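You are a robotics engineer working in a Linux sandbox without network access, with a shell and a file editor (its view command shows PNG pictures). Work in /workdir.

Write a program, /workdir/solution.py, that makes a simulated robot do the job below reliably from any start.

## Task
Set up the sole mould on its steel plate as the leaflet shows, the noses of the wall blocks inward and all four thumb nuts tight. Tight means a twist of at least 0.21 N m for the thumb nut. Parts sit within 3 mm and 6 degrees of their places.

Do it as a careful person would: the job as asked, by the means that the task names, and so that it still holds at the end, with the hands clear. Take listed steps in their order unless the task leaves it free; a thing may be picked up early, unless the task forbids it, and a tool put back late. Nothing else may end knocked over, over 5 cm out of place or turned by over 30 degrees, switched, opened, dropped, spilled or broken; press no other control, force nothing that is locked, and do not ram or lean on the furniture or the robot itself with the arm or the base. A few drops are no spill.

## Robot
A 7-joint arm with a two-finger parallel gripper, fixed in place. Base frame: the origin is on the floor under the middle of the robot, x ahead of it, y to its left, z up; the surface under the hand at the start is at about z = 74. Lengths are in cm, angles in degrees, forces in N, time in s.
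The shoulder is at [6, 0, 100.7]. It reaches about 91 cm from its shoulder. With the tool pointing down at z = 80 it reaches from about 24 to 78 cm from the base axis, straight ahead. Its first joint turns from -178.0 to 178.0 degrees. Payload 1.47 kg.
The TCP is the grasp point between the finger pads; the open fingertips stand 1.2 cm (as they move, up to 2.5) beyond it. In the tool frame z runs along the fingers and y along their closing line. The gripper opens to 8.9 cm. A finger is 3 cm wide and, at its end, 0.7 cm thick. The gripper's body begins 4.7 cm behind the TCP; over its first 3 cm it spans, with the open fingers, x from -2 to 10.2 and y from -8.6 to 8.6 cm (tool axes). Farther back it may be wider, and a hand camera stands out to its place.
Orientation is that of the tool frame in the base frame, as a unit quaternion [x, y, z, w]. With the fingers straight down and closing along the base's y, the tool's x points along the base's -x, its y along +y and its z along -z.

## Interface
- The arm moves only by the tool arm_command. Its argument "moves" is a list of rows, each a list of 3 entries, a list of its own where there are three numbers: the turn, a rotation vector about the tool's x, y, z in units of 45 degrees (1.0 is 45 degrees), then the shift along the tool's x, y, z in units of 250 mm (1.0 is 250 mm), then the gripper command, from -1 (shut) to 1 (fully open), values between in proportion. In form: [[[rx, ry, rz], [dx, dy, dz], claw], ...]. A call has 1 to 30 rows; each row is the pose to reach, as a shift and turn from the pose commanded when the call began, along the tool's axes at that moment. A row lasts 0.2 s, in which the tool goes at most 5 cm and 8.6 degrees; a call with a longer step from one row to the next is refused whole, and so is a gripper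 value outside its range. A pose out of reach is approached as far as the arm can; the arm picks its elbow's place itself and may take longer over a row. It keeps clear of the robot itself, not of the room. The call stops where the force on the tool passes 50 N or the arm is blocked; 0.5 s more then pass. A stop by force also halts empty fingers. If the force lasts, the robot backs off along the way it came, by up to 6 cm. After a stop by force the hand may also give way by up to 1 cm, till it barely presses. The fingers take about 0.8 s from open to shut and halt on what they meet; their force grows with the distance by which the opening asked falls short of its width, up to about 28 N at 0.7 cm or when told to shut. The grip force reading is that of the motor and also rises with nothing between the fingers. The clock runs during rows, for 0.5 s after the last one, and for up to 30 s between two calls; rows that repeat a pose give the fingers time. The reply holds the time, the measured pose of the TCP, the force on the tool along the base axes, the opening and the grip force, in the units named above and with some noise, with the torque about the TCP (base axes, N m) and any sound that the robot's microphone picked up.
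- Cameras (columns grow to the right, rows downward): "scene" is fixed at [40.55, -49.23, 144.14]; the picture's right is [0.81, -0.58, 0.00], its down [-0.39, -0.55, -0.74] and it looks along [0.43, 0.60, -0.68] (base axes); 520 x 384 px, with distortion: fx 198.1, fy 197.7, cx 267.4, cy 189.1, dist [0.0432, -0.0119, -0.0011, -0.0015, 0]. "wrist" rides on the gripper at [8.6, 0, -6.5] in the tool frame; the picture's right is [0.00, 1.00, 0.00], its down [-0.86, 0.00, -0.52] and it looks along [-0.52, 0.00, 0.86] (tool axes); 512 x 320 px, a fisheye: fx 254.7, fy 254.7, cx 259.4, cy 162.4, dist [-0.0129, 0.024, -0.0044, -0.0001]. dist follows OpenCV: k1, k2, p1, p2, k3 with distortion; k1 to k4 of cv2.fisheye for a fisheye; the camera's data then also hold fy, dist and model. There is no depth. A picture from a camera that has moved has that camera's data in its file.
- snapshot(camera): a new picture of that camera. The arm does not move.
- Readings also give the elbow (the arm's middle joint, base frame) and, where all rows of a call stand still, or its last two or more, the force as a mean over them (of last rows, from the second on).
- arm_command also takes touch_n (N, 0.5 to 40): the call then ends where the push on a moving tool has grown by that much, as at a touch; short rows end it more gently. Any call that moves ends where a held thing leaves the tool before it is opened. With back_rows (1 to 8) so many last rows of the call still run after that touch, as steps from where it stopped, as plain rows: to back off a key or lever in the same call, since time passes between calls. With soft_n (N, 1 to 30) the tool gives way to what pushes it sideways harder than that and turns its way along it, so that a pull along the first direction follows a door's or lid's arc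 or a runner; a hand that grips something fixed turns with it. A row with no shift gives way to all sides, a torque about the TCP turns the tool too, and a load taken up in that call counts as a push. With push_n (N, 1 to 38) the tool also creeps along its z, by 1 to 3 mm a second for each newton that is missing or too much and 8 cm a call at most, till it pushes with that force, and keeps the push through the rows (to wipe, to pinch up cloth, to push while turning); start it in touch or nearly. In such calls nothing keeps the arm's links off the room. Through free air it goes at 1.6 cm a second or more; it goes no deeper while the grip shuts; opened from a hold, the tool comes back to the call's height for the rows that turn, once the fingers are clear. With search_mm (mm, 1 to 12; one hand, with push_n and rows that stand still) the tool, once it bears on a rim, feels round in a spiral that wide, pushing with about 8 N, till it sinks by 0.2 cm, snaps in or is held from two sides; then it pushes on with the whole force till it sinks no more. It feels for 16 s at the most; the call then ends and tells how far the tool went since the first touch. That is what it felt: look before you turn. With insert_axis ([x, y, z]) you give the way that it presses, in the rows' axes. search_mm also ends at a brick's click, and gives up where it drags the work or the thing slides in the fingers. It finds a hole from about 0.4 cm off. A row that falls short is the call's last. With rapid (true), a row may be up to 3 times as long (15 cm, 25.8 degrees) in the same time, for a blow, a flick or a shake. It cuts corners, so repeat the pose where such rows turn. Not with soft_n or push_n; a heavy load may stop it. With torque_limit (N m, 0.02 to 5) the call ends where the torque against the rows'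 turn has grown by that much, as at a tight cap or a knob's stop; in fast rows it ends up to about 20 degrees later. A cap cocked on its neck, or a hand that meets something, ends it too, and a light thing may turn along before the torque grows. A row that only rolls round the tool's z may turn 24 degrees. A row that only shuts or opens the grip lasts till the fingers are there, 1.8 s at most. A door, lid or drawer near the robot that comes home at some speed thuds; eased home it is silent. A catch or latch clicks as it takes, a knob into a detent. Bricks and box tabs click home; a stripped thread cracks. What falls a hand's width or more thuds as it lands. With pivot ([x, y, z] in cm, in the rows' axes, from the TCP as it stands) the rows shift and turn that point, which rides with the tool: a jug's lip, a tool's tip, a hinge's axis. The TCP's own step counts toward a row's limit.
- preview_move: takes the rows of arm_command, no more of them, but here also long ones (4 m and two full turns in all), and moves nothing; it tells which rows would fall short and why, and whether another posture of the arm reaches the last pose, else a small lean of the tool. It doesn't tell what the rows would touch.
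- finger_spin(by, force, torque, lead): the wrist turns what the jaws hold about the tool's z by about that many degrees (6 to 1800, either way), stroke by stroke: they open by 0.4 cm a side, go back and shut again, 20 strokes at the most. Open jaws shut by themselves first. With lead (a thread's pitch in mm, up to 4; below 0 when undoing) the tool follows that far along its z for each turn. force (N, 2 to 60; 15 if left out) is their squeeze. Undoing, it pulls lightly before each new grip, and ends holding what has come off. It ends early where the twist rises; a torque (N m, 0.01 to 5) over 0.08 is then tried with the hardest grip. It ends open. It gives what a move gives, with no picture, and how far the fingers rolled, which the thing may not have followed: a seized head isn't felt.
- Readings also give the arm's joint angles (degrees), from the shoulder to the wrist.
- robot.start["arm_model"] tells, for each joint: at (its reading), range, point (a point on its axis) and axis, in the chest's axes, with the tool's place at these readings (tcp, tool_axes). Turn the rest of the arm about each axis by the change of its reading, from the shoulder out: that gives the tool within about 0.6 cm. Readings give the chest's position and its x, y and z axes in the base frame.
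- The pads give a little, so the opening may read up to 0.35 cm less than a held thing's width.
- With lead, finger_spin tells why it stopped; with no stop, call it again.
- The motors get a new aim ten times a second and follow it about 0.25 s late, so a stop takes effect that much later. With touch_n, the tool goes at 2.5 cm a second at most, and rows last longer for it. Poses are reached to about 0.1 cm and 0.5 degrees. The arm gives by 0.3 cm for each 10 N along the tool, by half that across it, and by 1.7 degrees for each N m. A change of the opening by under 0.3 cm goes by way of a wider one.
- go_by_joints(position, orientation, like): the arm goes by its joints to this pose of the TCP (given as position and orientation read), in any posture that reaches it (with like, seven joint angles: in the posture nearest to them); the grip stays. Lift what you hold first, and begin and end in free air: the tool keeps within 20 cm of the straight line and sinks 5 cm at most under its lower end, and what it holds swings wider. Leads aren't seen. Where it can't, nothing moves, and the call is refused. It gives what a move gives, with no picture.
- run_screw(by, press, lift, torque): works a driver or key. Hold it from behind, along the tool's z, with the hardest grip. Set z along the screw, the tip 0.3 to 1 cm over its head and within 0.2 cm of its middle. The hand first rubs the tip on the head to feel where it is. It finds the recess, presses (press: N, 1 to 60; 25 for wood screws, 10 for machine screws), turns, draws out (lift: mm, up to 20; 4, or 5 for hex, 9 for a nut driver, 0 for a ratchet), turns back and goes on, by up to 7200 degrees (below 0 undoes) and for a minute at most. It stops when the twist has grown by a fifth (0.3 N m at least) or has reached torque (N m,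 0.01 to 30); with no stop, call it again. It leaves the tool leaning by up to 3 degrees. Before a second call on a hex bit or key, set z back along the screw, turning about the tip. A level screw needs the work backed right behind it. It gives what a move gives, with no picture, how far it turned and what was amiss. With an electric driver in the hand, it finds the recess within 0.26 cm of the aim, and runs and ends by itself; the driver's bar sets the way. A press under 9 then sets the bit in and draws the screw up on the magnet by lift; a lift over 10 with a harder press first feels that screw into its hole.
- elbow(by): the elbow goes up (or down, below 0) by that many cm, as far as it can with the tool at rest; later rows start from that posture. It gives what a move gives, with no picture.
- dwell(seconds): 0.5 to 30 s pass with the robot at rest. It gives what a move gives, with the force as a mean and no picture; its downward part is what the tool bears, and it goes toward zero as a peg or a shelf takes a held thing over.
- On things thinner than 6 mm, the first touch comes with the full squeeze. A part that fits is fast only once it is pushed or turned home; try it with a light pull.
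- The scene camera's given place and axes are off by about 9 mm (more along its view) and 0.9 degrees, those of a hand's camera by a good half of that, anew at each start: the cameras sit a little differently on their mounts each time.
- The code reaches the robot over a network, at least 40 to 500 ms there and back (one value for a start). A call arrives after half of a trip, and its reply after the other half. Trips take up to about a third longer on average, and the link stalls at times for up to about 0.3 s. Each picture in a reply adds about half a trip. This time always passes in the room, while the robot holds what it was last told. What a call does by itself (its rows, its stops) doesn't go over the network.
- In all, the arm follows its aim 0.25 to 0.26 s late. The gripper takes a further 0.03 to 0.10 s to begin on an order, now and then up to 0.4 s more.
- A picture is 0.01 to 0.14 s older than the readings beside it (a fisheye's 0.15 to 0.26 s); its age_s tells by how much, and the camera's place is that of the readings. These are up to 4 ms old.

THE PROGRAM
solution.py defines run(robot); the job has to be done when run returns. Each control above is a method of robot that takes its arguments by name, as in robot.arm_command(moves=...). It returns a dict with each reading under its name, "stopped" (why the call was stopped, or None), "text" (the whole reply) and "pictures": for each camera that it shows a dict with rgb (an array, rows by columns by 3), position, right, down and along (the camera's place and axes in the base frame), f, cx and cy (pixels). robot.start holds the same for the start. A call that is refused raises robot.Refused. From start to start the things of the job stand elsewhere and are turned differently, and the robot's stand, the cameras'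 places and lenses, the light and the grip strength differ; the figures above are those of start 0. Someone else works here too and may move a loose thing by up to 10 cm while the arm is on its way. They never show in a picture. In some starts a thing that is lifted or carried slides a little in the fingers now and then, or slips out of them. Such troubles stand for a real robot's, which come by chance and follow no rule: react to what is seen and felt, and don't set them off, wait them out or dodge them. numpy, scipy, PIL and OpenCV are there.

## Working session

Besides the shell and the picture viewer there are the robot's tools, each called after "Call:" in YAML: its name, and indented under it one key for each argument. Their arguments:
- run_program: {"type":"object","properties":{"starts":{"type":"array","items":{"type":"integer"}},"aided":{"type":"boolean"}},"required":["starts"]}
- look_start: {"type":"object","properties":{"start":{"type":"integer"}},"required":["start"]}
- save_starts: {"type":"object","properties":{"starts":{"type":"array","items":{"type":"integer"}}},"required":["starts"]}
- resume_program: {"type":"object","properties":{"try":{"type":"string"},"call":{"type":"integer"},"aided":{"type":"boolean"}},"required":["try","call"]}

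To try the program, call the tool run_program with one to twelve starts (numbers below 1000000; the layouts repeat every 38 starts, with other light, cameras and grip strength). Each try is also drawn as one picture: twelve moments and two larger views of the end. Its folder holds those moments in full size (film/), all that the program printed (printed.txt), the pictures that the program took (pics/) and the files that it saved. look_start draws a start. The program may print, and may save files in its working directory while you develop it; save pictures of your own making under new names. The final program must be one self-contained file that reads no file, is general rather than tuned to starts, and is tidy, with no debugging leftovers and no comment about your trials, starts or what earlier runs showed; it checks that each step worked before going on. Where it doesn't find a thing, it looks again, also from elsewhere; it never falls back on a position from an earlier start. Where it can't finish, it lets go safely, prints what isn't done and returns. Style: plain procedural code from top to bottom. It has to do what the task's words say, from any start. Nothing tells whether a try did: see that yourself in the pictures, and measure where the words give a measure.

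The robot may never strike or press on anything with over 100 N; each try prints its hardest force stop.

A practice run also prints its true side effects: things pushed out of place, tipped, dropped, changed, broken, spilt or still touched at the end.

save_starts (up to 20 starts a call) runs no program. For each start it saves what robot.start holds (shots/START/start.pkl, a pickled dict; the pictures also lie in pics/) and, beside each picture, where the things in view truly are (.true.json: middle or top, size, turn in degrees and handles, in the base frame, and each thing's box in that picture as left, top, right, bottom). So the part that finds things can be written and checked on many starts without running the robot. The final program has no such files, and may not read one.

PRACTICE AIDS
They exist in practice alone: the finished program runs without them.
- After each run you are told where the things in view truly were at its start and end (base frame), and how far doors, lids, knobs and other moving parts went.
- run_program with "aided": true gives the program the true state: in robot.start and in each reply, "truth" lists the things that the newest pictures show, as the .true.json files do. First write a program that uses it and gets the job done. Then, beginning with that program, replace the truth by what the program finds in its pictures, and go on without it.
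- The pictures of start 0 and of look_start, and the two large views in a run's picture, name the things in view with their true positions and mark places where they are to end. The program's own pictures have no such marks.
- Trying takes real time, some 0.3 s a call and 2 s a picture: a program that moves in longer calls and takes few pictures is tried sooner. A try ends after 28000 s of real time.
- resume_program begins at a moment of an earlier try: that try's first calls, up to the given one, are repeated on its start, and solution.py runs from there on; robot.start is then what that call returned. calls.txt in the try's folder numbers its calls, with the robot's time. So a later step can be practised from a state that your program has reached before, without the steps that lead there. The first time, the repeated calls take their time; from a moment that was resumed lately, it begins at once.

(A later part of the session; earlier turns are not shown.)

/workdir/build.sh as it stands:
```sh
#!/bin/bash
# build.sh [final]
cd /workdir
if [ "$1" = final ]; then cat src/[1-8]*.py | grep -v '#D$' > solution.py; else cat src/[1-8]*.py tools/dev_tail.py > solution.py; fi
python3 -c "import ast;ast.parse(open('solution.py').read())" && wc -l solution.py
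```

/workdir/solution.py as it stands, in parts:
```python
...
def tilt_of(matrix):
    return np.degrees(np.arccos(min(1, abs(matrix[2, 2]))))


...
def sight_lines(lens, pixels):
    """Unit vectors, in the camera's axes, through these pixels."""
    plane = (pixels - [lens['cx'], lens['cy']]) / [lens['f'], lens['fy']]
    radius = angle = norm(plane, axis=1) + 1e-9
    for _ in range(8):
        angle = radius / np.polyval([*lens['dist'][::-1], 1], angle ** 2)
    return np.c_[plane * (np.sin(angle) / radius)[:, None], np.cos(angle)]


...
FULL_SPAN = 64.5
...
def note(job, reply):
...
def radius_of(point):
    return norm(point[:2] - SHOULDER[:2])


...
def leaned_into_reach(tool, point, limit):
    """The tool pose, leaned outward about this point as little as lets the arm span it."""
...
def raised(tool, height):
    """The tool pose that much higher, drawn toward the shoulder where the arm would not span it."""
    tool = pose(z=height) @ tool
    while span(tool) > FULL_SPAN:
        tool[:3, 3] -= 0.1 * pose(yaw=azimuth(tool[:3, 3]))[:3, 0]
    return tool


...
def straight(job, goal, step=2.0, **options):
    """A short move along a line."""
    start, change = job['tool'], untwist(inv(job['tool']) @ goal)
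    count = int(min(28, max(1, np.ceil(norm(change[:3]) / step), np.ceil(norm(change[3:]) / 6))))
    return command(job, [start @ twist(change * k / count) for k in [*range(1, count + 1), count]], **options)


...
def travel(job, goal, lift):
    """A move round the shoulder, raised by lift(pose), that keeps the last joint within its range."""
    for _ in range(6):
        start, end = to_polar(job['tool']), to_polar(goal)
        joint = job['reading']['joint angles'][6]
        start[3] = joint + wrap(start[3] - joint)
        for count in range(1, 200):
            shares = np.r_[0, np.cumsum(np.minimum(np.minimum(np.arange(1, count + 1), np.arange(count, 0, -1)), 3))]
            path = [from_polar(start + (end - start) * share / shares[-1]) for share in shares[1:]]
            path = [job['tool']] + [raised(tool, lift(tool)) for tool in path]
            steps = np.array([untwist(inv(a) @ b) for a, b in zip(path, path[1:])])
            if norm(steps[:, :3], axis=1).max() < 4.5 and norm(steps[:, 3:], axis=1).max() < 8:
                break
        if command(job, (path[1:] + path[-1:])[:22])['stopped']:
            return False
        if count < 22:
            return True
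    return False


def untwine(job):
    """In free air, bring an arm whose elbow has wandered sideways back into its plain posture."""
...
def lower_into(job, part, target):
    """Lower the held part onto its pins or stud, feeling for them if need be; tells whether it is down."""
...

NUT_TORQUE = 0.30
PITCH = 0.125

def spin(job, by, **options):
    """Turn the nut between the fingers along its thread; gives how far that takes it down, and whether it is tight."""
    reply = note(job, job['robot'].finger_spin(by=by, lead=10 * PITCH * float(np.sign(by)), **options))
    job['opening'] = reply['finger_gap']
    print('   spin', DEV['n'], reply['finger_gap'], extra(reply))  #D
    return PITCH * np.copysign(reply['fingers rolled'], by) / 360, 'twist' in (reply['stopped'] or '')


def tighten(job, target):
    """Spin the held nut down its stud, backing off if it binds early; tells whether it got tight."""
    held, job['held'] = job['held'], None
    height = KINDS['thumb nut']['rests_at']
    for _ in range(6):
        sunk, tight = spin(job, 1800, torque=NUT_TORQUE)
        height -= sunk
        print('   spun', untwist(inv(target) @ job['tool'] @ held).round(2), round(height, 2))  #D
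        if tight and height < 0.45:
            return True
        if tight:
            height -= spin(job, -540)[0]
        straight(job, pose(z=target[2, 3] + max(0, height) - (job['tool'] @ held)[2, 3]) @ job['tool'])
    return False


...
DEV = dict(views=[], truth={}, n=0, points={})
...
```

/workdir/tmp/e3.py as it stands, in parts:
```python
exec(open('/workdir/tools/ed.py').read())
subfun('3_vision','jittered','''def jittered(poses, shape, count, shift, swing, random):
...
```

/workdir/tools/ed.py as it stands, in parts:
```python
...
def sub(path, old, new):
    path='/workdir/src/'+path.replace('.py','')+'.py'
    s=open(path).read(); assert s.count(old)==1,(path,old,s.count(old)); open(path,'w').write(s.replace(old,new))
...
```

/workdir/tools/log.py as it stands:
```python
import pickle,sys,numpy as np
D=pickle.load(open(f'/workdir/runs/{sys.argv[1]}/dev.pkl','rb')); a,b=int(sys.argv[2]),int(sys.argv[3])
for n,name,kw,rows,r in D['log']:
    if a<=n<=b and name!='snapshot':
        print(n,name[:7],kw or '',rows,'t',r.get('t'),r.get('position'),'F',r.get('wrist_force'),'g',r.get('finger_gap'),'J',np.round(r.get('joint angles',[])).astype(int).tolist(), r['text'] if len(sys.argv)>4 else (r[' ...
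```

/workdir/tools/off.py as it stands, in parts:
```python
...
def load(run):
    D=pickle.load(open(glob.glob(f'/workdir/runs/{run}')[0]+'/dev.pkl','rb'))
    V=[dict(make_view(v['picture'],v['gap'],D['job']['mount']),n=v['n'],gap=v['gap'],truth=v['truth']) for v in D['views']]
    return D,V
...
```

```bash
cd /workdir && python3 tools/log.py 022_start81 716 724 | cut -c1-260; python3 tools/log.py 022_start81 786 803 | cut -c1-260; python3 - <<'EOF'
import glob,json,pickle,numpy as np
for k in range(20):
    fs=glob.glob(f'/workdir/shots/{k}/**/*.true.json',recursive=True)
    for f in fs:
        T=json.load(open(f)); T=T if isinstance(T,list) else T.get('things',T)
        p=[t for t in T if t['name']=='mould plate']
        if p:
            c=np.array(p[0].get('centre',p[0].get('middle'))[:2]); a=np.radians(p[0]['yaw']); R=np.array([[np.cos(a),-np.sin(a)],[np.sin(a),np.cos(a)]])
            print(k,[round(float(np.linalg.norm(c+R@[x,y]-[6,0])),1) for x in(-8.8,8.8) for y in (-7,7)],end=' | '); break
EOF
```

```text
716 arm_com  2 t 1919.3 [53.8, 55.74, 84.32] F [-0.1, 0.0, 0.0] g 2.73 J [49, 69, 2, 30, -2, 77, 0] 
718 arm_com  2 t 1920.6 [53.8, 55.76, 83.25] F [-0.8, 0.2, -0.6] g 2.73 J [49, 70, 1, 30, -2, 76, 0] 
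719 arm_com  2 t 1921.6 [53.7, 55.74, 83.23] F [-0.4, -0.1, -1.4] g 2.73 J [49, 69, 1, 32, -2, 76, 0] 
720 arm_com {'soft_n': 1.5, 'touch_n': 5} 6 t 1923.0 [53.79, 55.68, 82.61] F [0.4, 0.3, 0.0] g 2.73 J [49, 68, 2, 34, -2, 74, 0] stopped in row 5: the force on the tool changed by as much as was asked; the commanded pose now lies on the row's line, as far alon
721 finger_ {'by': 1800, 'lead': 1.25, 'torque': 0.3} 0 t 1942.6 [52.99, 55.76, 83.18] F [0.4, 0.8, -0.8] g 0.0 J [47, 64, 8, 41, -7, 71, -17] the grip shut on nothing
722 arm_com  2 t 1943.9 [53.13, 55.77, 82.93] F [1.2, 1.2, 3.4] g 0.0 J [47, 64, 8, 42, -8, 70, -17] 
723 finger_ {'by': 1800, 'lead': 1.25, 'torque': 0.3} 0 t 1963.7 [53.06, 55.8, 82.98] F [1.0, 0.3, -0.4] g 0.0 J [47, 66, 9, 37, -8, 74, -17] the grip shut on nothing
724 arm_com  2 t 1964.8 [53.04, 55.78, 82.58] F [-1.6, 0.5, 1.5] g 0.0 J [47, 67, 9, 38, -8, 73, -16] 
786 arm_com  2 t 2097.0 [53.76, 55.83, 84.34] F [0.0, 1.0, 0.0] g 2.77 J [48, 69, 4, 31, -4, 77, 1] 
788 arm_com  2 t 2098.3 [53.82, 55.75, 83.41] F [0.0, 0.7, -0.2] g 2.77 J [48, 70, 4, 29, -4, 77, 0] 
789 arm_com  2 t 2099.3 [53.71, 55.7, 83.26] F [0.0, 0.7, -1.0] g 2.77 J [48, 67, 4, 36, -4, 74, 1] 
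790 arm_com  2 t 2100.3 [53.71, 55.73, 83.28] F [0.0, 0.0, -0.6] g 2.77 J [48, 69, 4, 32, -4, 76, 1] 
791 arm_com {'soft_n': 1.5, 'touch_n': 5} 6 t 2102.0 [53.82, 55.72, 82.66] F [0.5, -0.2, -0.2] g 2.77 J [48, 70, 4, 32, -4, 75, 1] stopped in row 6: the force on the tool changed by as much as was asked; the commanded pose now lies on the row's line, as far al
792 finger_ {'by': 1800, 'lead': 1.25, 'torque': 0.3} 0 t 2163.9 [53.92, 55.7, 82.41] F [-0.2, -0.1, 0.1] g 4.13 J [51, 76, -9, 20, 9, 81, 142] 
793 arm_com  2 t 2165.3 [53.89, 55.71, 82.17] F [0.3, -0.5, -0.1] g 4.13 J [51, 73, -8, 27, 7, 78, 142] 
794 finger_ {'by': 1800, 'lead': 1.25, 'torque': 0.3} 0 t 2201.8 [53.79, 55.69, 81.98] F [0.8, -0.1, -0.4] g 2.6 J [63, 79, -63, 29, 62, 84, 176] the arm has no room for the strokes
795 arm_com  2 t 2203.3 [53.78, 55.67, 82.15] F [0.0, -0.5, 1.5] g 2.6 J [64, 82, -78, 29, 76, 88, 175] 
796 finger_ {'by': 1800, 'lead': 1.25, 'torque': 0.3} 0 t 2262.5 [53.84, 55.92, 81.78] F [0.7, -0.1, -0.4] g 4.02 J [54, 76, -20, 23, 20, 80, 80] 
797 arm_com  2 t 2263.5 [53.71, 55.96, 81.9] F [-0.1, 0.1, -0.4] g 4.02 J [54, 74, -20, 25, 19, 79, 79] 
798 finger_ {'by': 1800, 'lead': 1.25, 'torque': 0.3} 0 t 2265.6 [53.66, 55.85, 81.93] F [3.9, 5.1, -0.1] g 2.61 J [55, 73, -20, 29, 20, 77, 79] the wrist has no room to roll
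799 arm_com  2 t 2267.6 [53.76, 55.81, 81.84] F [-1.0, -1.5, -0.2] g 2.61 J [53, 77, -20, 20, 19, 81, 80] 
800 finger_ {'by': 1800, 'lead': 1.25, 'torque': 0.3} 0 t 2330.1 [53.67, 55.84, 81.74] F [6.1, 5.8, 0.1] g 2.8 J [51, 73, -3, 26, 2, 78, 76] the arm has no room for the strokes
801 arm_com  2 t 2331.6 [53.68, 55.73, 81.85] F [4.9, 7.1, -1.1] g 2.91 J [51, 72, -3, 28, 2, 77, 76] 
802 finger_ {'by': 1800, 'lead': 1.25, 'torque': 0.3} 0 t 2352.1 [53.63, 55.78, 81.93] F [0.6, 0.1, 0.1] g 4.26 J [50, 76, -1, 20, -1, 81, 57] the twist at the wrist rose to the torque asked for
803 arm_com  2 t 2353.3 [53.63, 55.78, 81.93] F [-0.6, 0.1, 0.1] g 3.64 J [50, 76, -1, 20, -1, 81, 57] 
0 [52.7, 66.6, 54.5, 68.1] | 1 [57.3, 71.0, 56.1, 70.1] | 2 [63.2, 49.6, 61.6, 47.6] | 3 [39.6, 53.2, 38.4, 52.3] | 4 [45.7, 59.7, 47.2, 60.8] | 5 [71.2, 57.2, 73.5, 60.1] | 6 [53.9, 67.4, 51.8, 65.7] | 7 [40.3, 54.2, 42.1, 55.6] | 8 [42.7, 56.4, 42.2, 56.0] | 9 [53.8, 40.8, 51.0, 37.0] | 10 [46.0, 59.7, 45.5, 59.4] | 11 [52.9, 66.8, 53.5, 67.2] | 12 [45.0, 58.9, 50.0, 62.8] | 13 [61.3, 47.4, 65.8, 53.1] | 14 [47.6, 59.9, 41.1, 54.9] | 15 [63.8, 50.2, 62.3, 48.3] | 16 [62.1, 50.4, 55.5, 42.1] | 17 [41.9, 55.8, 46.9, 59.7] | 18 [44.4, 58.4, 46.6, 60.1] | 19 [47.3, 61.3, 49.0, 62.6] | 
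```

```bash
cd /workdir && cat > tmp/e1.py <<'EOF'
exec(open('/workdir/tools/ed.py').read())
sub('7_steps', '''NUT_TORQUE = 0.30
''', '''# Twists for the nuts in N m: the one that ends the spin, one that will do for fingers that slip, and a last try for more.
NUT_TORQUE, LEAST_TORQUE, EXTRA_TORQUE = 0.30, 0.25, 0.36
''')
sub('7_steps', '''    for _ in range(6):
        sunk, tight = spin(job, 1800, torque=NUT_TORQUE)
        height -= sunk
''', '''    for _ in range(8):
        sunk, tight = spin(job, 1800, torque=NUT_TORQUE if height > -0.25 else LEAST_TORQUE)
        height -= sunk
''')
sub('7_steps', '''        if tight and height < 0.45:
            return True
''', '''        if job['opening'] < 1.5:
            break
        if tight and height < 0.45:
            spin(job, 40, torque=EXTRA_TORQUE)
            return True
''')
EOF
cat tools/ed.py; python3 tmp/e1.py
cat > tools/far.py <<'EOF'

_map_bench = map_bench
def map_bench(job):
    _map_bench(job)
    far = max(job['to do'][-4:], key=lambda s: radius_of((job['plate'] @ s[1])[:3, 3]))
    job['to do'][:] = [s for s in job['to do'][-6:-4] if s[1][1, 3] == far[1][1, 3]] + [far]
def tool_for(job, target):
    return leaned_into_reach(target @ inv(job['held']), target[:3, 3], DEV.get('limit', FULL_SPAN + 0.2))
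_tighten = tighten
def tighten(job, target):
    part = dict(name='thumb nut', pose=target)
    t0 = time.time(); first = int(np.random.default_rng().integers(3))
    for k in range(12):
        held = job['held']; start = job['tool']
        ok = _tighten(job, target)
        print('FAR', DEV.get('limit'), ok, 'lean', round(tilt_of(start), 1), np.round(job['reading']['joint angles']))
        if not ok or time.time() - t0 > 1900: return ok
        for _ in range(6):
            r = note(job, job['robot'].finger_spin(by=-1800, lead=-1.25))
            print('   undo', r['fingers rolled'], r['finger_gap'], r['stopped'], round(job['tool'][2, 3] - start[2, 3], 2))
            if r['finger_gap'] < 3.2 and 'room' not in (r['stopped'] or ''): break
        job['opening'] = 0
        straight(job, raised(job['tool'], 3))
        untwine(job)
        job['held'] = held
        DEV['limit'] = [64.7, 64.0, 63.2][(k + first) % 3]
        if not lower_into(job, part, target): raise SystemError('not lowered')
EOF
./build.sh && cat tools/far.py >> solution.py
```

```text
import re
def sub(path, old, new):
    path='/workdir/src/'+path.replace('.py','')+'.py'
    s=open(path).read(); assert s.count(old)==1,(path,old,s.count(old)); open(path,'w').write(s.replace(old,new))
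def subfun(path, name, new):
    path='/workdir/src/'+path.replace('.py','')+'.py'
    s=open(path).read()
    m=re.search(r'^def %s\(.*?(?=^\n\n(?:def |@|# ---)|^\n\n\Z|\Z)'%name, s, re.S|re.M); assert m,name
    open(path,'w').write(s[:m.start()]+new.lstrip('\n')+s[m.end():])
1494 solution.py
```

Call:
run_program:
  starts: [5,43,119]
  aided: true

```text
start 5: the program ran to its end; ended at 4489 s after 738 calls; force stops 0; side effects: none; picture: runs/025_start5/film.png
truly, at the start (base frame, cm): mould plate middle [53.2, 44.6, 77.1], turned 125.0 degrees; sole bed middle [42.5, 28.7, 74.6], turned 136.0 degrees; arch pad middle [7.5, 73.7, 74.7], turned -86.0 degrees; heel pad middle [29.2, 72.4, 75.4], turned -138.0 degrees; toe pad middle [84.0, 27.2, 75.4], turned -138.0 degrees; red wall block middle [76.5, 6.6, 75.4], turned 21.0 degrees; blue wall block middle [67.2, -2.1, 75.4], turned 143.0 degrees; green wall block middle [65.0, 4.5, 75.4], turned -49.0 degrees; slotted cover middle [62.5, 18.7, 75.4], turned 47.0 degrees; red wall block middle [17.3, 60.0, 75.4], turned -115.0 degrees; blue wall block middle [12.9, 53.1, 75.4], turned 46.0 degrees; green wall block middle [6.0, 63.6, 75.4], turned 164.0 degrees; slotted cover middle [32.5, 59.7, 75.4], turned 45.0 degrees; thumb nut middle [33.1, 41.8, 74.7], turned -38.0 degrees; thumb nut middle [27.0, 45.1, 74.7], turned -35.0 degrees; thumb nut middle [59.9, 1.1, 74.7], turned 171.0 degrees
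truly, at the end (base frame, cm): 
Stopped: the thumb nut does not go into its place. Not fitted: thumb nut.
real 3944 s, cpu 754 s, 738 calls

start 43: the program ran to its end; ended at 2127 s after 623 calls; force stops 0; side effects: none; picture: runs/025_start43/film.png
truly, at the start (base frame, cm): mould plate middle [53.2, 44.6, 77.1], turned 125.0 degrees; sole bed middle [42.5, 28.7, 74.6], turned 136.0 degrees; arch pad middle [7.5, 73.7, 74.7], turned -86.0 degrees; heel pad middle [29.2, 72.4, 75.4], turned -138.0 degrees; toe pad middle [84.0, 27.2, 75.4], turned -138.0 degrees; red wall block middle [76.5, 6.6, 75.4], turned 21.0 degrees; blue wall block middle [67.2, -2.1, 75.4], turned 143.0 degrees; green wall block middle [65.0, 4.5, 75.4], turned -49.0 degrees; slotted cover middle [62.5, 18.7, 75.4], turned 47.0 degrees; red wall block middle [17.3, 60.0, 75.4], turned -115.0 degrees; blue wall block middle [12.9, 53.1, 75.4], turned 46.0 degrees; green wall block middle [6.0, 63.6, 75.4], turned 164.0 degrees; slotted cover middle [32.5, 59.7, 75.4], turned 45.0 degrees; thumb nut middle [33.1, 41.8, 74.7], turned -38.0 degrees; thumb nut middle [27.0, 45.1, 74.7], turned -35.0 degrees; thumb nut middle [59.9, 1.1, 74.7], turned 171.0 degrees
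truly, at the end (base frame, cm): mould plate middle [53.0, 44.6, 77.1], turned 125.0 degrees; sole bed middle [42.5, 28.7, 74.6], turned 136.0 degrees; arch pad middle [7.5, 73.7, 74.7], turned -86.0 degrees; heel pad middle [29.2, 72.4, 75.4], turned -138.0 degrees; toe pad middle [84.0, 27.2, 75.4], turned -138.0 degrees; red wall block middle [76.5, 6.6, 75.4], turned 21.0 degrees; red wall block middle [17.3, 60.0, 75.4], turned -115.0 degrees; blue wall block middle [12.9, 53.1, 75.4], turned 46.0 degrees; green wall block middle [6.0, 63.6, 75.4], turned 164.0 degrees; slotted cover middle [58.7, 48.7, 78.6], turned 125.0 degrees; thumb nut middle [53.7, 55.8, 80.4], turned 67.0 degrees; thumb nut middle [27.0, 45.1, 74.7], turned -35.0 degrees; leaflet middle [72.9, 61.0, 87.3], turned -42.0 degrees; cover rest middle [32.5, 59.7, 74.5], turned 45.0 degrees
Stopped: the thumb nut does not go into its place. Not fitted: thumb nut.
real 2179 s, cpu 875 s, 623 calls

start 119: the program ran to its end; ended at 587 s after 98 calls; force stops 0; side effects: none; picture: runs/025_start119/film.png
truly, at the start (base frame, cm): mould plate middle [53.2, 44.6, 77.1], turned 125.0 degrees; sole bed middle [42.5, 28.7, 74.6], turned 136.0 degrees; arch pad middle [7.5, 73.7, 74.7], turned -86.0 degrees; heel pad middle [29.2, 72.4, 75.4], turned -138.0 degrees; toe pad middle [84.0, 27.2, 75.4], turned -138.0 degrees; red wall block middle [76.5, 6.6, 75.4], turned 21.0 degrees; blue wall block middle [67.2, -2.1, 75.4], turned 143.0 degrees; green wall block middle [65.0, 4.5, 75.4], turned -49.0 degrees; slotted cover middle [62.5, 18.7, 75.4], turned 47.0 degrees; red wall block middle [17.3, 60.0, 75.4], turned -115.0 degrees; blue wall block middle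 [12.9, 53.1, 75.4], turned 46.0 degrees; green wall block middle [6.0, 63.6, 75.4], turned 164.0 degrees; slotted cover middle [32.5, 59.7, 75.4], turned 45.0 degrees; thumb nut middle [33.1, 41.8, 74.7], turned -38.0 degrees; thumb nut middle [27.0, 45.1, 74.7], turned -35.0 degrees; thumb nut middle [59.9, 1.1, 74.7], turned 171.0 degrees
truly, at the end (base frame, cm): mould plate middle [53.2, 44.6, 77.1], turned 125.0 degrees; sole bed middle [42.5, 28.7, 74.6], turned 136.0 degrees; arch pad middle [7.5, 73.7, 74.7], turned -86.0 degrees; heel pad middle [29.2, 72.4, 75.4], turned -138.0 degrees; toe pad middle [84.0, 27.2, 75.4], turned -138.0 degrees; red wall block middle [76.5, 6.6, 75.4], turned 21.0 degrees; blue wall block middle [67.2, -2.1, 75.4], turned 143.0 degrees; green wall block middle [65.0, 4.5, 75.4], turned -49.0 degrees; slotted cover middle [62.5, 18.7, 75.4], turned 47.0 degrees; red wall block middle [17.3, 60.0, 75.4], turned -115.0 degrees; blue wall block middle [12.9, 53.1, 75.4], turned 46.0 degrees; green wall block middle [6.0, 63.6, 75.4], turned 164.0 degrees; slotted cover middle [59.0, 48.6, 78.6], turned 125.0 degrees; thumb nut middle [52.9, 60.2, 76.1], turned 100.0 degrees; thumb nut middle [27.0, 45.1, 74.7], turned -35.0 degrees; thumb nut middle [59.9, 1.1, 74.7], turned 171.0 degrees
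Stopped: not lowered. Not fitted: thumb nut.
real 532 s, cpu 118 s, 98 calls
```

```bash
cd /workdir; for s in 5 43 119; do echo "## $s"; grep -E "FAR|undo|spin |spun|down|search|SLIP|FOUND|hold |thumb nut \[" runs/025_start$s/log.txt | grep -v ANYHOW | sed 's/mean force: \[[^]]*\] \///; s/the twist at the wrist rose to the torque asked for/TIGHT/; s/fingers rolled//' | cut -c1-150 | head -48; done
```

```text
## 5
   SLIPPED [24.2  8.5  5.5] 53 None
   FOUND slotted cover [33.2 59.9 75.4] tilt 0 0.87 68 TRUE [-0.1  0.  -0. ] yaw -0 tilt 0
   hold 0.75 [-0.08  0.44] 0.93 81 3.17 TRUE [ 0.1 -0.1 -0. ] yaw 0 tilt 0
   down [ 0.02 -0.04  0.01 -0.26 -0.    0.21] [0.1, 0.7, 2.6] 84
thumb nut [33.2 41.7 74. ] r 49.8 tilt 0 ((0, 0, 105), 180, 0, 0, 0) -3.9 direct 87
   hold 0.84 [-0.02  0.49] 0.88 102 2.82 TRUE [-0.  -0.1  0. ] yaw 0 tilt 4
   down [-0.03 -0.04  0.76  3.12  1.2   0.04] [0.5, -0.6, 0.6] 106
   spin 107 4.24  : 1060.0 / strokes: 7
   spun [  -0.14    0.03    0.56   -0.12    4.92 -160.19] 0.33
   spin 109 4.0  : 510.0 / strokes: 8
   spun [ -0.11   0.01   0.19   2.7   -2.94 109.37] 0.15
   spin 111 4.26  : 317.0 / strokes: 10
   spun [ -0.13   0.09   0.15   1.54  -4.   139.28] 0.04
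   spin 113 4.05  : 306.0 / strokes: 10
   spun [ -0.16   0.13   0.03   0.99  -4.47 136.98] -0.06
   spin 115 4.05  : 35.0 / strokes: 5 / stopped: TIGHT
   spun [ -0.01   0.12   0.01   0.16  -4.93 137.55] -0.07
   spin 116 3.92  : 1.0 / strokes: 2 / stopped: TIGHT
FAR None True lean 3.5 [  48.   74.   11.   24.  -13.   79. -130.]
   undo -303.0 3.98 None -0.56
   undo -406.0 4.16 None -0.47
   undo -880.0 4.1 None 0.04
   undo -890.0 3.92 None 0.43
   undo -360.0 0.03 the grip shut on nothing 1.0
   SLIPPED [ 8.8 -7.   6.2] 123 None
   FIND thumb nut [([53.0, 54.4, 74.0], 0.36, 0.27)]
   FIND thumb nut [([53.0, 54.4, 74.0], 0.5, 0.28)]
   FIND thumb nut [([53.0, 54.4, 74.0], 0.53, 0.27)]
   FIND thumb nut []
   FIND thumb nut []
   FIND thumb nut []
   FOUND thumb nut [54.  55.8 80.6] tilt 4 0.93 137 TRUE [-0.1 -0.  -0.1] yaw 0 tilt 0
thumb nut [54.1 55.8 79.8] r 73.7 tilt 4 ((0, 0, 45), 180, 6, 0, 0) 12.5 fetch 137
   FIND thumb nut []
   FIND thumb nut []
   FIND thumb nut []
   FIND thumb nut []
   FIND thumb nut [([53.9, 53.5, 74.0], 0.5, 0.22)]
   FIND thumb nut []
   FOUND thumb nut [54.  55.8 80.5] tilt 2 0.93 163 TRUE [-0.1 -0.1  0. ] yaw 0 tilt 0
thumb nut [54.  55.8 79.7] r 73.6 tilt 2 ((0, 0, 165), 0, -6, 0, 0) 13.1 fetch 163
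   hold 0.86 [-0.11  3.33] 0.88 174 2.58 TRUE [ 0.1  0.  -0. ] yaw 0 tilt 1
   set down [  17.57   -8.23    7.12   -1.28   -0.58 -113.79] 0 [ 71.  50.  84. 114.   5.  -2.] 178
thumb nut [36.6 42.2 74. ] r 52.2 tilt 0 ((0, 0, 150), 0, 0, 0, 0) -3.9 direct 180
   FIND thumb nut [([27.2, 45.1, 74.0], 0.85, 0.97), ([48.8, 53.1, 74.0], 0.76, 0.81)]
   FIND thumb nut [([27.2, 45.1, 74.0], 0.85, 0.99), ([48.8, 53.0, 74.0], 0.76, 0.78)]
   FIND thumb nut [([27.2, 45.1, 74.0], 0.85, 0.98), ([48.8, 53.0, 74.0], 0.76, 0.63)]
   FIND thumb nut [([49.3, 52.1, 74.0], 0.77, 0.73)]
## 43
   hold 0.8 [-0.08  0.26] 0.9 55 3.2 TRUE [ 0.  -0.1  0. ] yaw 0 tilt 0
   down [-0.05 -0.07  0.03 -0.   -0.15  0.13] [-0.5, -0.5, 3.1] 59
thumb nut [33.1 41.8 74. ] r 49.9 tilt 0 ((0, 0, 105), 180, 0, 0, 0) -3.9 direct 62
   hold 0.82 [-0.13  3.92] 0.93 77 2.82 TRUE [-0. -0.  0.] yaw 0 tilt 4
   down [0.03 0.03 1.17 4.02 1.06 0.16] [0.0, -0.9, -1.1] 81
   search [0.05 0.14 0.76 4.62 1.19 0.05] [-0.9, -1.8, 0.3] 82 stopped in row 3: it sank and bears again, or is held from two sides; the commanded pos
   spin 83 4.02  : 1060.0 / strokes: 7
   spun [  -0.16    0.24    0.13   -0.06    6.49 -160.5 ] 0.33
   spin 85 3.91  : 900.0 / strokes: 6
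   spun [  -0.07    0.11    0.19    0.1     5.49 -161.42] 0.02
   spin 87 3.91  : 222.0 / strokes: 4 / stopped: TIGHT
   spun [ 0.13 -0.04  0.01  4.24  0.33 19.07] -0.06
   spin 88 3.98  : 1.0 / strokes: 2 / stopped: TIGHT
FAR None True lean 4.7 [ 46.  67.  10.  38. -10.  71. -15.]
   undo -871.0 4.03 None -0.46
   undo -833.0 3.89 None -0.2
   undo -312.0 3.89 None 0.04
   undo 0.0 2.59 the wrist has no room to roll 0.05
   undo 0.0 2.59 the wrist has no room to roll 0.05
   undo 0.0 2.59 the wrist has no room to roll 0.05
   SLIPPED [ 8.8 -7.2  6.4] 96 None
   FIND thumb nut [([54.9, 56.5, 74.0], 0.42, 0.27)]
   FIND thumb nut []
   FIND thumb nut []
   FIND thumb nut []
   FIND thumb nut []
   FIND thumb nut []
   FOUND thumb nut [53.9 55.8 80.3] tilt 4 0.81 112 TRUE [-0.  -0.   0.1] yaw 0 tilt 0
thumb nut [54.  55.9 79.6] r 73.6 tilt 4 ((0, 0, 45), 180, 6, 0, 0) 12.6 fetch 112
   SLIPPED [ 8.9 -7.2  7.2] 122 stopped in row 2: the held thing left the tool; the commanded pose is now the measured one
   FIND thumb nut [([53.8, 55.6, 74.0], 0.41, 0.2)]
   FIND thumb nut [([53.8, 55.6, 74.0], 0.41, 0.22)]
   FIND thumb nut [([53.9, 55.3, 74.0], 0.41, 0.26)]
   FIND thumb nut []
   FIND thumb nut []
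   FIND thumb nut []
   FOUND thumb nut [53.9 55.9 80.4] tilt 3 0.87 138 TRUE [-0. -0.  0.] yaw 0 tilt 0
thumb nut [53.9 55.9 79.6] r 73.6 tilt 3 ((0, 0, 15), 180, 6, 0, 0) 12.4 fetch 138
   SLIPPED [ 9.7 -4.8  8.1] 151 stopped in row 3: the held thing left the tool; the commanded pose is now the measured one
   FIND thumb nut [([53.9, 55.6, 74.0], 0.42, 0.2)]
   FIND thumb nut [([53.8, 55.7, 74.0], 0.42, 0.28)]
   FIND thumb nut [([53.9, 55.6, 74.0], 0.42, 0.24)]
   FIND thumb nut []
   FIND thumb nut []
   FIND thumb nut []
   FOUND thumb nut [53.9 55.9 80.4] tilt 4 0.85 167 TRUE [ 0.  -0.1 -0. ] yaw 0 tilt 0
thumb nut [53.9 55.9 79.7] r 73.6 tilt 4 ((0, 0, 45), 180, 6, 0, 0) 12.4 fetch 167
   SLIPPED [ 8.6 -7.2  6.9] 176 None
## 119
   hold 0.72 [ 0.01 -0.08] 0.82 55 3.21 TRUE [ 0.1 -0.  -0. ] yaw 0 tilt 0
   down [-0.05 -0.08  0.03  0.2  -0.05 -0.35] [-0.6, -0.6, 2.9] 58
thumb nut [33.1 41.7 74. ] r 49.8 tilt 0 ((0, 0, 105), 180, 0, 0, 0) -3.9 direct 61
   hold 0.87 [-0.17  4.92] 0.87 74 2.79 TRUE [ 0.1 -0.1  0. ] yaw 0 tilt 4
   down [0.01 0.03 1.01 3.13 0.61 0.01] [0.2, -0.5, -0.4] 78
   search [-0.03  0.06  0.68  4.63  1.17 -0.1 ] [0.5, -1.5, 0.3] 79 stopped in row 3: it sank and bears again, or is held from two sides; the commande
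   spin 80 4.26  : 1060.0 / strokes: 7
   spun [  -0.1     0.09    0.53    0.78    6.67 -160.44] 0.33
   spin 82 4.04  : 900.0 / strokes: 6
   spun [  -0.11    0.2     0.03    0.42    5.59 -161.05] 0.02
   spin 84 3.92  : 248.0 / strokes: 4 / stopped: TIGHT
   spun [-0.01 -0.01  0.02  3.62  0.06  0.26] -0.07
   spin 85 4.03  : 40.0 / strokes: 2
FAR None True lean 4.9 [49. 68.  2. 36. -4. 72. 41.]
   undo -921.0 4.03 None -0.27
   undo -900.0 3.91 None 0.21
   undo -360.0 2.61 it has come off its thread and is still held 0.91
   hold 0.02 [0.07 7.21] 0.78 94 2.61 TRUE [ 0.1 -0.1  0.3] yaw 0 tilt 11
```

```bash
cd /workdir && python3 tools/log.py 025_start5 172 181 | cut -c1-220; grep -vE "FIND|ANYHOW|untwine|spin|spun|undo" runs/025_start5/log.txt | sed -n '38,200p' | cut -c1-130 | grep -E "thumb nut \[|STOP|SLIP|FAR|NO GRIP|set down|LOOSE|reach" | head -60
```

```text
172 arm_com  21 t 1020.8 [52.92, 55.04, 84.73] F [0.4, 0.2, -0.2] g 2.58 J [49, 87, 7, -3, -3, 92, 127] 
173 arm_com  23 t 1021.9 [52.65, 54.92, 84.62] F [-0.4, 0.7, -0.9] g 2.58 J [49, 88, 7, -5, -3, 92, 124] 
175 arm_com  22 t 1023.7 [52.44, 54.79, 84.55] F [-0.2, 0.7, -0.3] g 2.58 J [49, 87, 7, -4, -3, 93, 121] 
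176 arm_com  22 t 1024.7 [52.21, 54.62, 84.48] F [0.1, -0.1, -0.9] g 2.58 J [49, 86, 7, -3, -3, 94, 118] 
177 arm_com  21 t 1025.8 [51.9, 54.5, 84.36] F [0.2, -0.1, 0.0] g 2.58 J [49, 87, 8, -4, -3, 94, 115] 
178 arm_com {'touch_n': 4} 29 t 1026.9 [51.74, 54.41, 84.25] F [-0.6, 0.1, -0.9] g 2.58 J [49, 87, 7, -4, -3, 95, 113] 
179 arm_com  2 t 1028.4 [51.75, 54.4, 84.25] F [0.4, 0.0, 0.2] g 4.04 J [49, 87, 7, -4, -3, 95, 113] 
180 arm_com  4 t 1030.1 [51.78, 54.22, 91.27] F [-0.3, 0.7, 0.1] g 4.04 J [48, 75, 7, 8, -2, 96, 113] 
181 arm_com  16 t 1050.8 [50.54, 53.52, 91.15] F [-0.1, 0.0, -0.1] g 4.53 J [49, 81, 7, -4, -3, 102, 106] 
  #140 out of reach, approached as far as the arm can: row 3 (row 3: joint 4 at its end (1 is at the shoulder); short by 1.2 cm an
  #142 out of reach, approached as far as the arm can: row 1 (row 1: joint 4 at its end (1 is at the shoulder); short by 0.8 cm an
  #143 out of reach, approached as far as the arm can: row 1 (row 1: joint 4 at its end (1 is at the shoulder); short by 0.6 cm an
  #144 out of reach, approached as far as the arm can: row 1 (row 1: joint 4 at its end (1 is at the shoulder); short by 0.5 cm an
  #145 out of reach, approached as far as the arm can: row 3 (row 3: joint 4 at its end (1 is at the shoulder); short by 0.6 cm an
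  #146 out of reach, approached as far as the arm can: row 1 (row 1: joint 4 at its end (1 is at the shoulder); short by 0.6 cm an
  #147 out of reach, approached as far as the arm can: row 1 (row 1: joint 4 at its end (1 is at the shoulder); short by 1.4 cm an
  #148 out of reach, approached as far as the arm can: row 1 (row 1: joint 4 at its end (1 is at the shoulder); short by 0.9 cm an
   NO GRIP False 4.5 2.69
  #152 out of reach, approached as far as the arm can: row 2 (row 2: joint 4 at its end (1 is at the shoulder); short by 0.9 cm an
  #154 out of reach, approached as far as the arm can: row 4 (row 4: joint 4 at its end (1 is at the shoulder); short by 0.9 cm an
  #156 out of reach, approached as far as the arm can: row 6 (row 6: joint 4 at its end (1 is at the shoulder); short by 0.6 cm an
  #158 out of reach, approached as far as the arm can: row 7 (row 7: joint 4 at its end (1 is at the shoulder); short by 0.4 cm an
  #160 out of reach, approached as far as the arm can: row 4 (row 4: joint 4 at its end (1 is at the shoulder); short by 0.2 cm an
  #162 out of reach, approached as far as the arm can: row 7 (row 7: joint 4 at its end (1 is at the shoulder); short by 0.4 cm an
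   FOUND thumb nut [54.  55.8 80.5] tilt 2 0.93 163 TRUE [-0.1 -0.1  0. ] yaw 0 tilt 0
thumb nut [54.  55.8 79.7] r 73.6 tilt 2 ((0, 0, 165), 0, -6, 0, 0) 13.1 fetch 163
  #172 out of reach, approached as far as the arm can: row 3 (row 3: joint 4 at its end (1 is at the shoulder); short by 1.2 cm an
  #173 out of reach, approached as far as the arm can: row 1 (row 1: joint 4 at its end (1 is at the shoulder); short by 0.6 cm an
  #175 out of reach, approached as far as the arm can: row 1 (row 1: joint 4 at its end (1 is at the shoulder); short by 0.8 cm an
  #176 out of reach, approached as far as the arm can: row 1 (row 1: joint 4 at its end (1 is at the shoulder); short by 0.8 cm an
  #177 out of reach, approached as far as the arm can: row 1 (row 1: joint 4 at its end (1 is at the shoulder); short by 0.7 cm an
  #178 out of reach, approached as far as the arm can: row 1 (row 1: joint 4 at its end (1 is at the shoulder); short by 0.4 cm an
   set down [  17.57   -8.23    7.12   -1.28   -0.58 -113.79] 0 [ 71.  50.  84. 114.   5.  -2.] 178
thumb nut [36.6 42.2 74. ] r 52.2 tilt 0 ((0, 0, 150), 0, 0, 0, 0) -3.9 direct 180
  #181 out of reach, approached as far as the arm can: row 3 (row 3: joint 4 at its end (1 is at the shoulder); short by 1.5 cm an
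  #182 out of reach, approached as far as the arm can: row 1 (row 1: joint 4 at its end (1 is at the shoulder); short by 1.0 cm an
  #184 out of reach, approached as far as the arm can: row 1 (row 1: joint 4 at its end (1 is at the shoulder); short by 0.4 cm an
  #186 out of reach, approached as far as the arm can: row 1 (row 1: joint 4 at its end (1 is at the shoulder); short by 1.1 cm an
  #188 out of reach, approached as far as the arm can: row 2 (row 2: joint 4 at its end (1 is at the shoulder); short by 0.8 cm an
  #189 out of reach, approached as far as the arm can: row 2 (row 2: joint 4 at its end (1 is at the shoulder); short by 0.8 cm an
  #190 out of reach, approached as far as the arm can: row 2 (row 2: joint 4 at its end (1 is at the shoulder); short by 0.8 cm an
  #191 out of reach, approached as far as the arm can: row 2 (row 2: joint 4 at its end (1 is at the shoulder); short by 0.8 cm an
  #192 out of reach, approached as far as the arm can: row 2 (row 2: joint 4 at its end (1 is at the shoulder); short by 0.8 cm an
  #193 out of reach, approached as far as the arm can: row 2 (row 2: joint 4 at its end (1 is at the shoulder); short by 0.8 cm an
  #195 out of reach, approached as far as the arm can: row 3 (row 3: joint 4 at its end (1 is at the shoulder); short by 0.7 cm an
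  #196 out of reach, approached as far as the arm can: row 2 (row 2: joint 4 at its end (1 is at the shoulder); short by 0.8 cm an
  #197 out of reach, approached as far as the arm can: row 1 (row 1: joint 4 at its end (1 is at the shoulder); short by 0.6 cm an
  #199 out of reach, approached as far as the arm can: row 7 (row 7: joint 4 at its end (1 is at the shoulder); short by 0.3 cm an
  #200 out of reach, approached as far as the arm can: row 7 (row 7: joint 4 at its end (1 is at the shoulder); short by 0.4 cm an
  #201 out of reach, approached as far as the arm can: row 3 (row 3: joint 4 at its end (1 is at the shoulder); short by 0.4 cm an
  #204 out of reach, approached as far as the arm can: row 2 (row 2: joint 4 at its end (1 is at the shoulder); short by 1.9 cm an
  #207 out of reach, approached as far as the arm can: row 8 (row 8: joint 4 at its end (1 is at the shoulder); short by 0.4 cm an
  #208 out of reach, approached as far as the arm can: row 3 (row 3: joint 4 at its end (1 is at the shoulder); short by 0.6 cm an
   FOUND thumb nut [49.3 52.6 76.1] tilt 178 0.9 209 TRUE [ 0.1  0.  -0. ] yaw 0 tilt 180
thumb nut [49.3 52.6 76.8] r 68.1 tilt 2 (75, 0, 9) 25.2 fetch 209
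  #213 out of reach, approached as far as the arm can: row 3 (row 3: joint 4 at its end (1 is at the shoulder); short by 2.6 cm an
  #216 out of reach, approached as far as the arm can: row 1 (row 1: joint 4 at its end (1 is at the shoulder); short by 0.5 cm an
  #217 out of reach, approached as far as the arm can: row 1 (row 1: joint 4 at its end (1 is at the shoulder); short by 0.4 cm an
  #218 out of reach, approached as far as the arm can: row 3 (row 3: joint 4 at its end (1 is at the shoulder); short by 0.5 cm an
  #219 out of reach, approached as far as the arm can: row 1 (row 1: joint 4 at its end (1 is at the shoulder); short by 1.0 cm an
  #220 out of reach, approached as far as the arm can: row 1 (row 1: joint 4 at its end (1 is at the shoulder); short by 0.9 cm an
  #221 out of reach, approached as far as the arm can: row 1 (row 1: joint 4 at its end (1 is at the shoulder); short by 0.7 cm an
   NO GRIP False 4.5 2.7
  #225 out of reach, approached as far as the arm can: row 2 (row 2: joint 4 at its end (1 is at the shoulder); short by 0.7 cm an
  #227 out of reach, approached as far as the arm can: row 2 (row 2: joint 4 at its end (1 is at the shoulder); short by 0.3 cm an
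  #229 out of reach, approached as far as the arm can: row 2 (row 2: joint 4 at its end (1 is at the shoulder); short by 0.5 cm an
  #231 out of reach, approached as far as the arm can: row 5 (row 5: joint 4 at its end (1 is at the shoulder); short by 0.3 cm an
  #232 out of reach, approached as far as the arm can: row 3 (row 3: joint 4 at its end (1 is at the shoulder); short by 0.3 cm an
  #235 out of reach, approached as far as the arm can: row 1 (row 1: joint 4 at its end (1 is at the shoulder); short by 2.0 cm an
```

```bash
cd /workdir && grep -c "out of reach" runs/0{15,16,17,2}*/log.txt | grep -v ":0" | tr '\n' ' '; echo; grep -h "out of reach" runs/0{15,16,17,20,21,22,23,24}*/log.txt | sed -E 's/.*\(row [0-9]+: //; s/; short.*//' | sort | uniq -c; python3 tools/log.py 025_start5 117 141 | cut -c1-170; python3 - <<'EOF'
import pickle,glob,numpy as np
for f in sorted(glob.glob('/workdir/runs/0[12]*/dev.pkl'))[6:]:
    try: D=pickle.load(open(f,'rb'))
    except Exception as e: continue
    j=[r['joint angles'][3] for n,name,kw,rows,r in D.get('log',[]) if 'joint angles' in r]
    if j: print(f.split('/')[-2],int(min(j)),end=' | ')
EOF
```

```text
runs/015_start7/log.txt:2 runs/016_start5/log.txt:1 runs/020_start39/log.txt:1 runs/025_start5/log.txt:76 
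      1   #50 out of reach, approached as far as the arm can: row 1
      1 joint 1 at its end (1 is at the shoulder)
      1 joint 2, 4 at its end (1 is at the shoulder)
      1 the arm is stretched
117 finger_ {'by': -1800, 'lead': -1.25} 0 t 627.3 [53.84, 55.83, 82.2] F [-0.6, -0.4, -0.6] g 3.98 J [48, 74, 7, 25, -9, 79, -70] 
118 finger_ {'by': -1800, 'lead': -1.25} 0 t 691.2 [53.97, 56.01, 82.29] F [-0.3, -0.6, -0.2] g 4.16 J [38, 82, 75, 25, -76, 88, -174] 
119 finger_ {'by': -1800, 'lead': -1.25} 0 t 765.9 [53.8, 55.72, 82.8] F [0.9, -0.7, -0.7] g 4.1 J [49, 83, 24, 8, -25, 86, -165] 
120 finger_ {'by': -1800, 'lead': -1.25} 0 t 839.2 [53.72, 55.65, 83.19] F [0.3, 0.1, -0.2] g 3.92 J [49, 82, 11, 9, -12, 86, -156] 
121 finger_ {'by': -1800, 'lead': -1.25} 0 t 881.8 [53.62, 55.52, 83.76] F [0.5, 0.3, 0.8] g 0.03 J [50, 82, 1, 7, -2, 87, 23] the grip shut on nothing
122 arm_com  3 t 883.2 [53.51, 55.39, 86.8] F [-0.1, 0.1, 0.2] g 0.03 J [50, 78, 1, 10, -2, 88, 23] 
123 arm_com  5 t 885.1 [53.79, 55.61, 84.61] F [0.5, 0.4, -1.0] g 0.03 J [49, 84, 3, 2, -2, 88, 0] 
124 arm_com  2 t 886.5 [53.78, 55.61, 84.59] F [-0.6, -0.3, -0.6] g 1.02 J [49, 84, 3, 2, -2, 88, 0] 
125 arm_com  4 t 888.2 [53.4, 55.05, 91.72] F [-0.8, 0.3, -0.5] g 1.02 J [49, 74, 2, 10, -2, 91, 0] 
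126 arm_com  7 t 889.8 [52.87, 54.75, 91.75] F [0.2, 0.8, 1.1] g 8.88 J [50, 81, 2, -3, -2, 96, 0] 
128 arm_com  12 t 892.1 [53.02, 54.54, 91.77] F [0.2, -0.2, 0.3] g 8.88 J [49, 81, 2, -4, -2, 96, 5] 
130 arm_com  13 t 894.4 [52.61, 54.77, 91.71] F [-0.4, 0.1, -0.7] g 8.88 J [50, 81, 2, -4, -2, 96, 0] 
132 arm_com  17 t 911.1 [52.1, 55.12, 91.07] F [0.1, 0.0, -0.2] g 8.88 J [50, 81, 2, -4, -2, 96, -58] 
134 arm_com  11 t 913.8 [52.71, 55.3, 90.89] F [0.0, 0.1, 0.6] g 8.88 J [50, 82, 2, -4, -2, 94, -40] 
136 arm_com  22 t 918.1 [53.42, 54.38, 90.69] F [0.1, 0.2, 0.3] g 8.88 J [49, 82, 2, -4, -2, 95, 42] 
138 arm_com  7 t 935.8 [53.77, 55.78, 92.9] F [0.2, -0.2, 0.3] g 4.5 J [51, 77, 0, 3, -4, 91, 19] 
140 arm_com  4 t 937.9 [53.87, 56.0, 86.86] F [-0.3, 0.0, -0.5] g 4.5 J [51, 86, 0, -4, -4, 89, 19] 
014_start12 50 | 014_start5 34 | 015_start0 35 | 015_start1 34 | 015_start13 36 | 015_start14 34 | 015_start2 37 | 015_start3 36 | 015_start4 36 | 015_start6 33 | 015_start7 45 | 016_start12 48 | 016_start16 37 | 016_start5 19 | 016_start8 40 | 016_start9 35 | 017_start40 34 | 017_start41 32 | 017_start45 53 | 017_start48 33 | 017_start49 36 | 018_start49 41 | 019_start48 65 | 020_start39 34 | 020_start42 35 | 020_start46 30 | 020_start51 33 | 021_start44 33 | 021_start47 35 | 021_start52 34 | 021_start53 33 | 021_start55 35 | 022_start77 33 | 022_start79 31 | 022_start81 19 | 022_start83 33 | 023_start76 33 | 023_start78 37 | 023_start80 35 | 023_start82 39 | 024_start76 53 | 024_start80 44 | 024_start85 64 | 025_start119 30 | 025_start43 21 | 025_start5 -4 | 
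```

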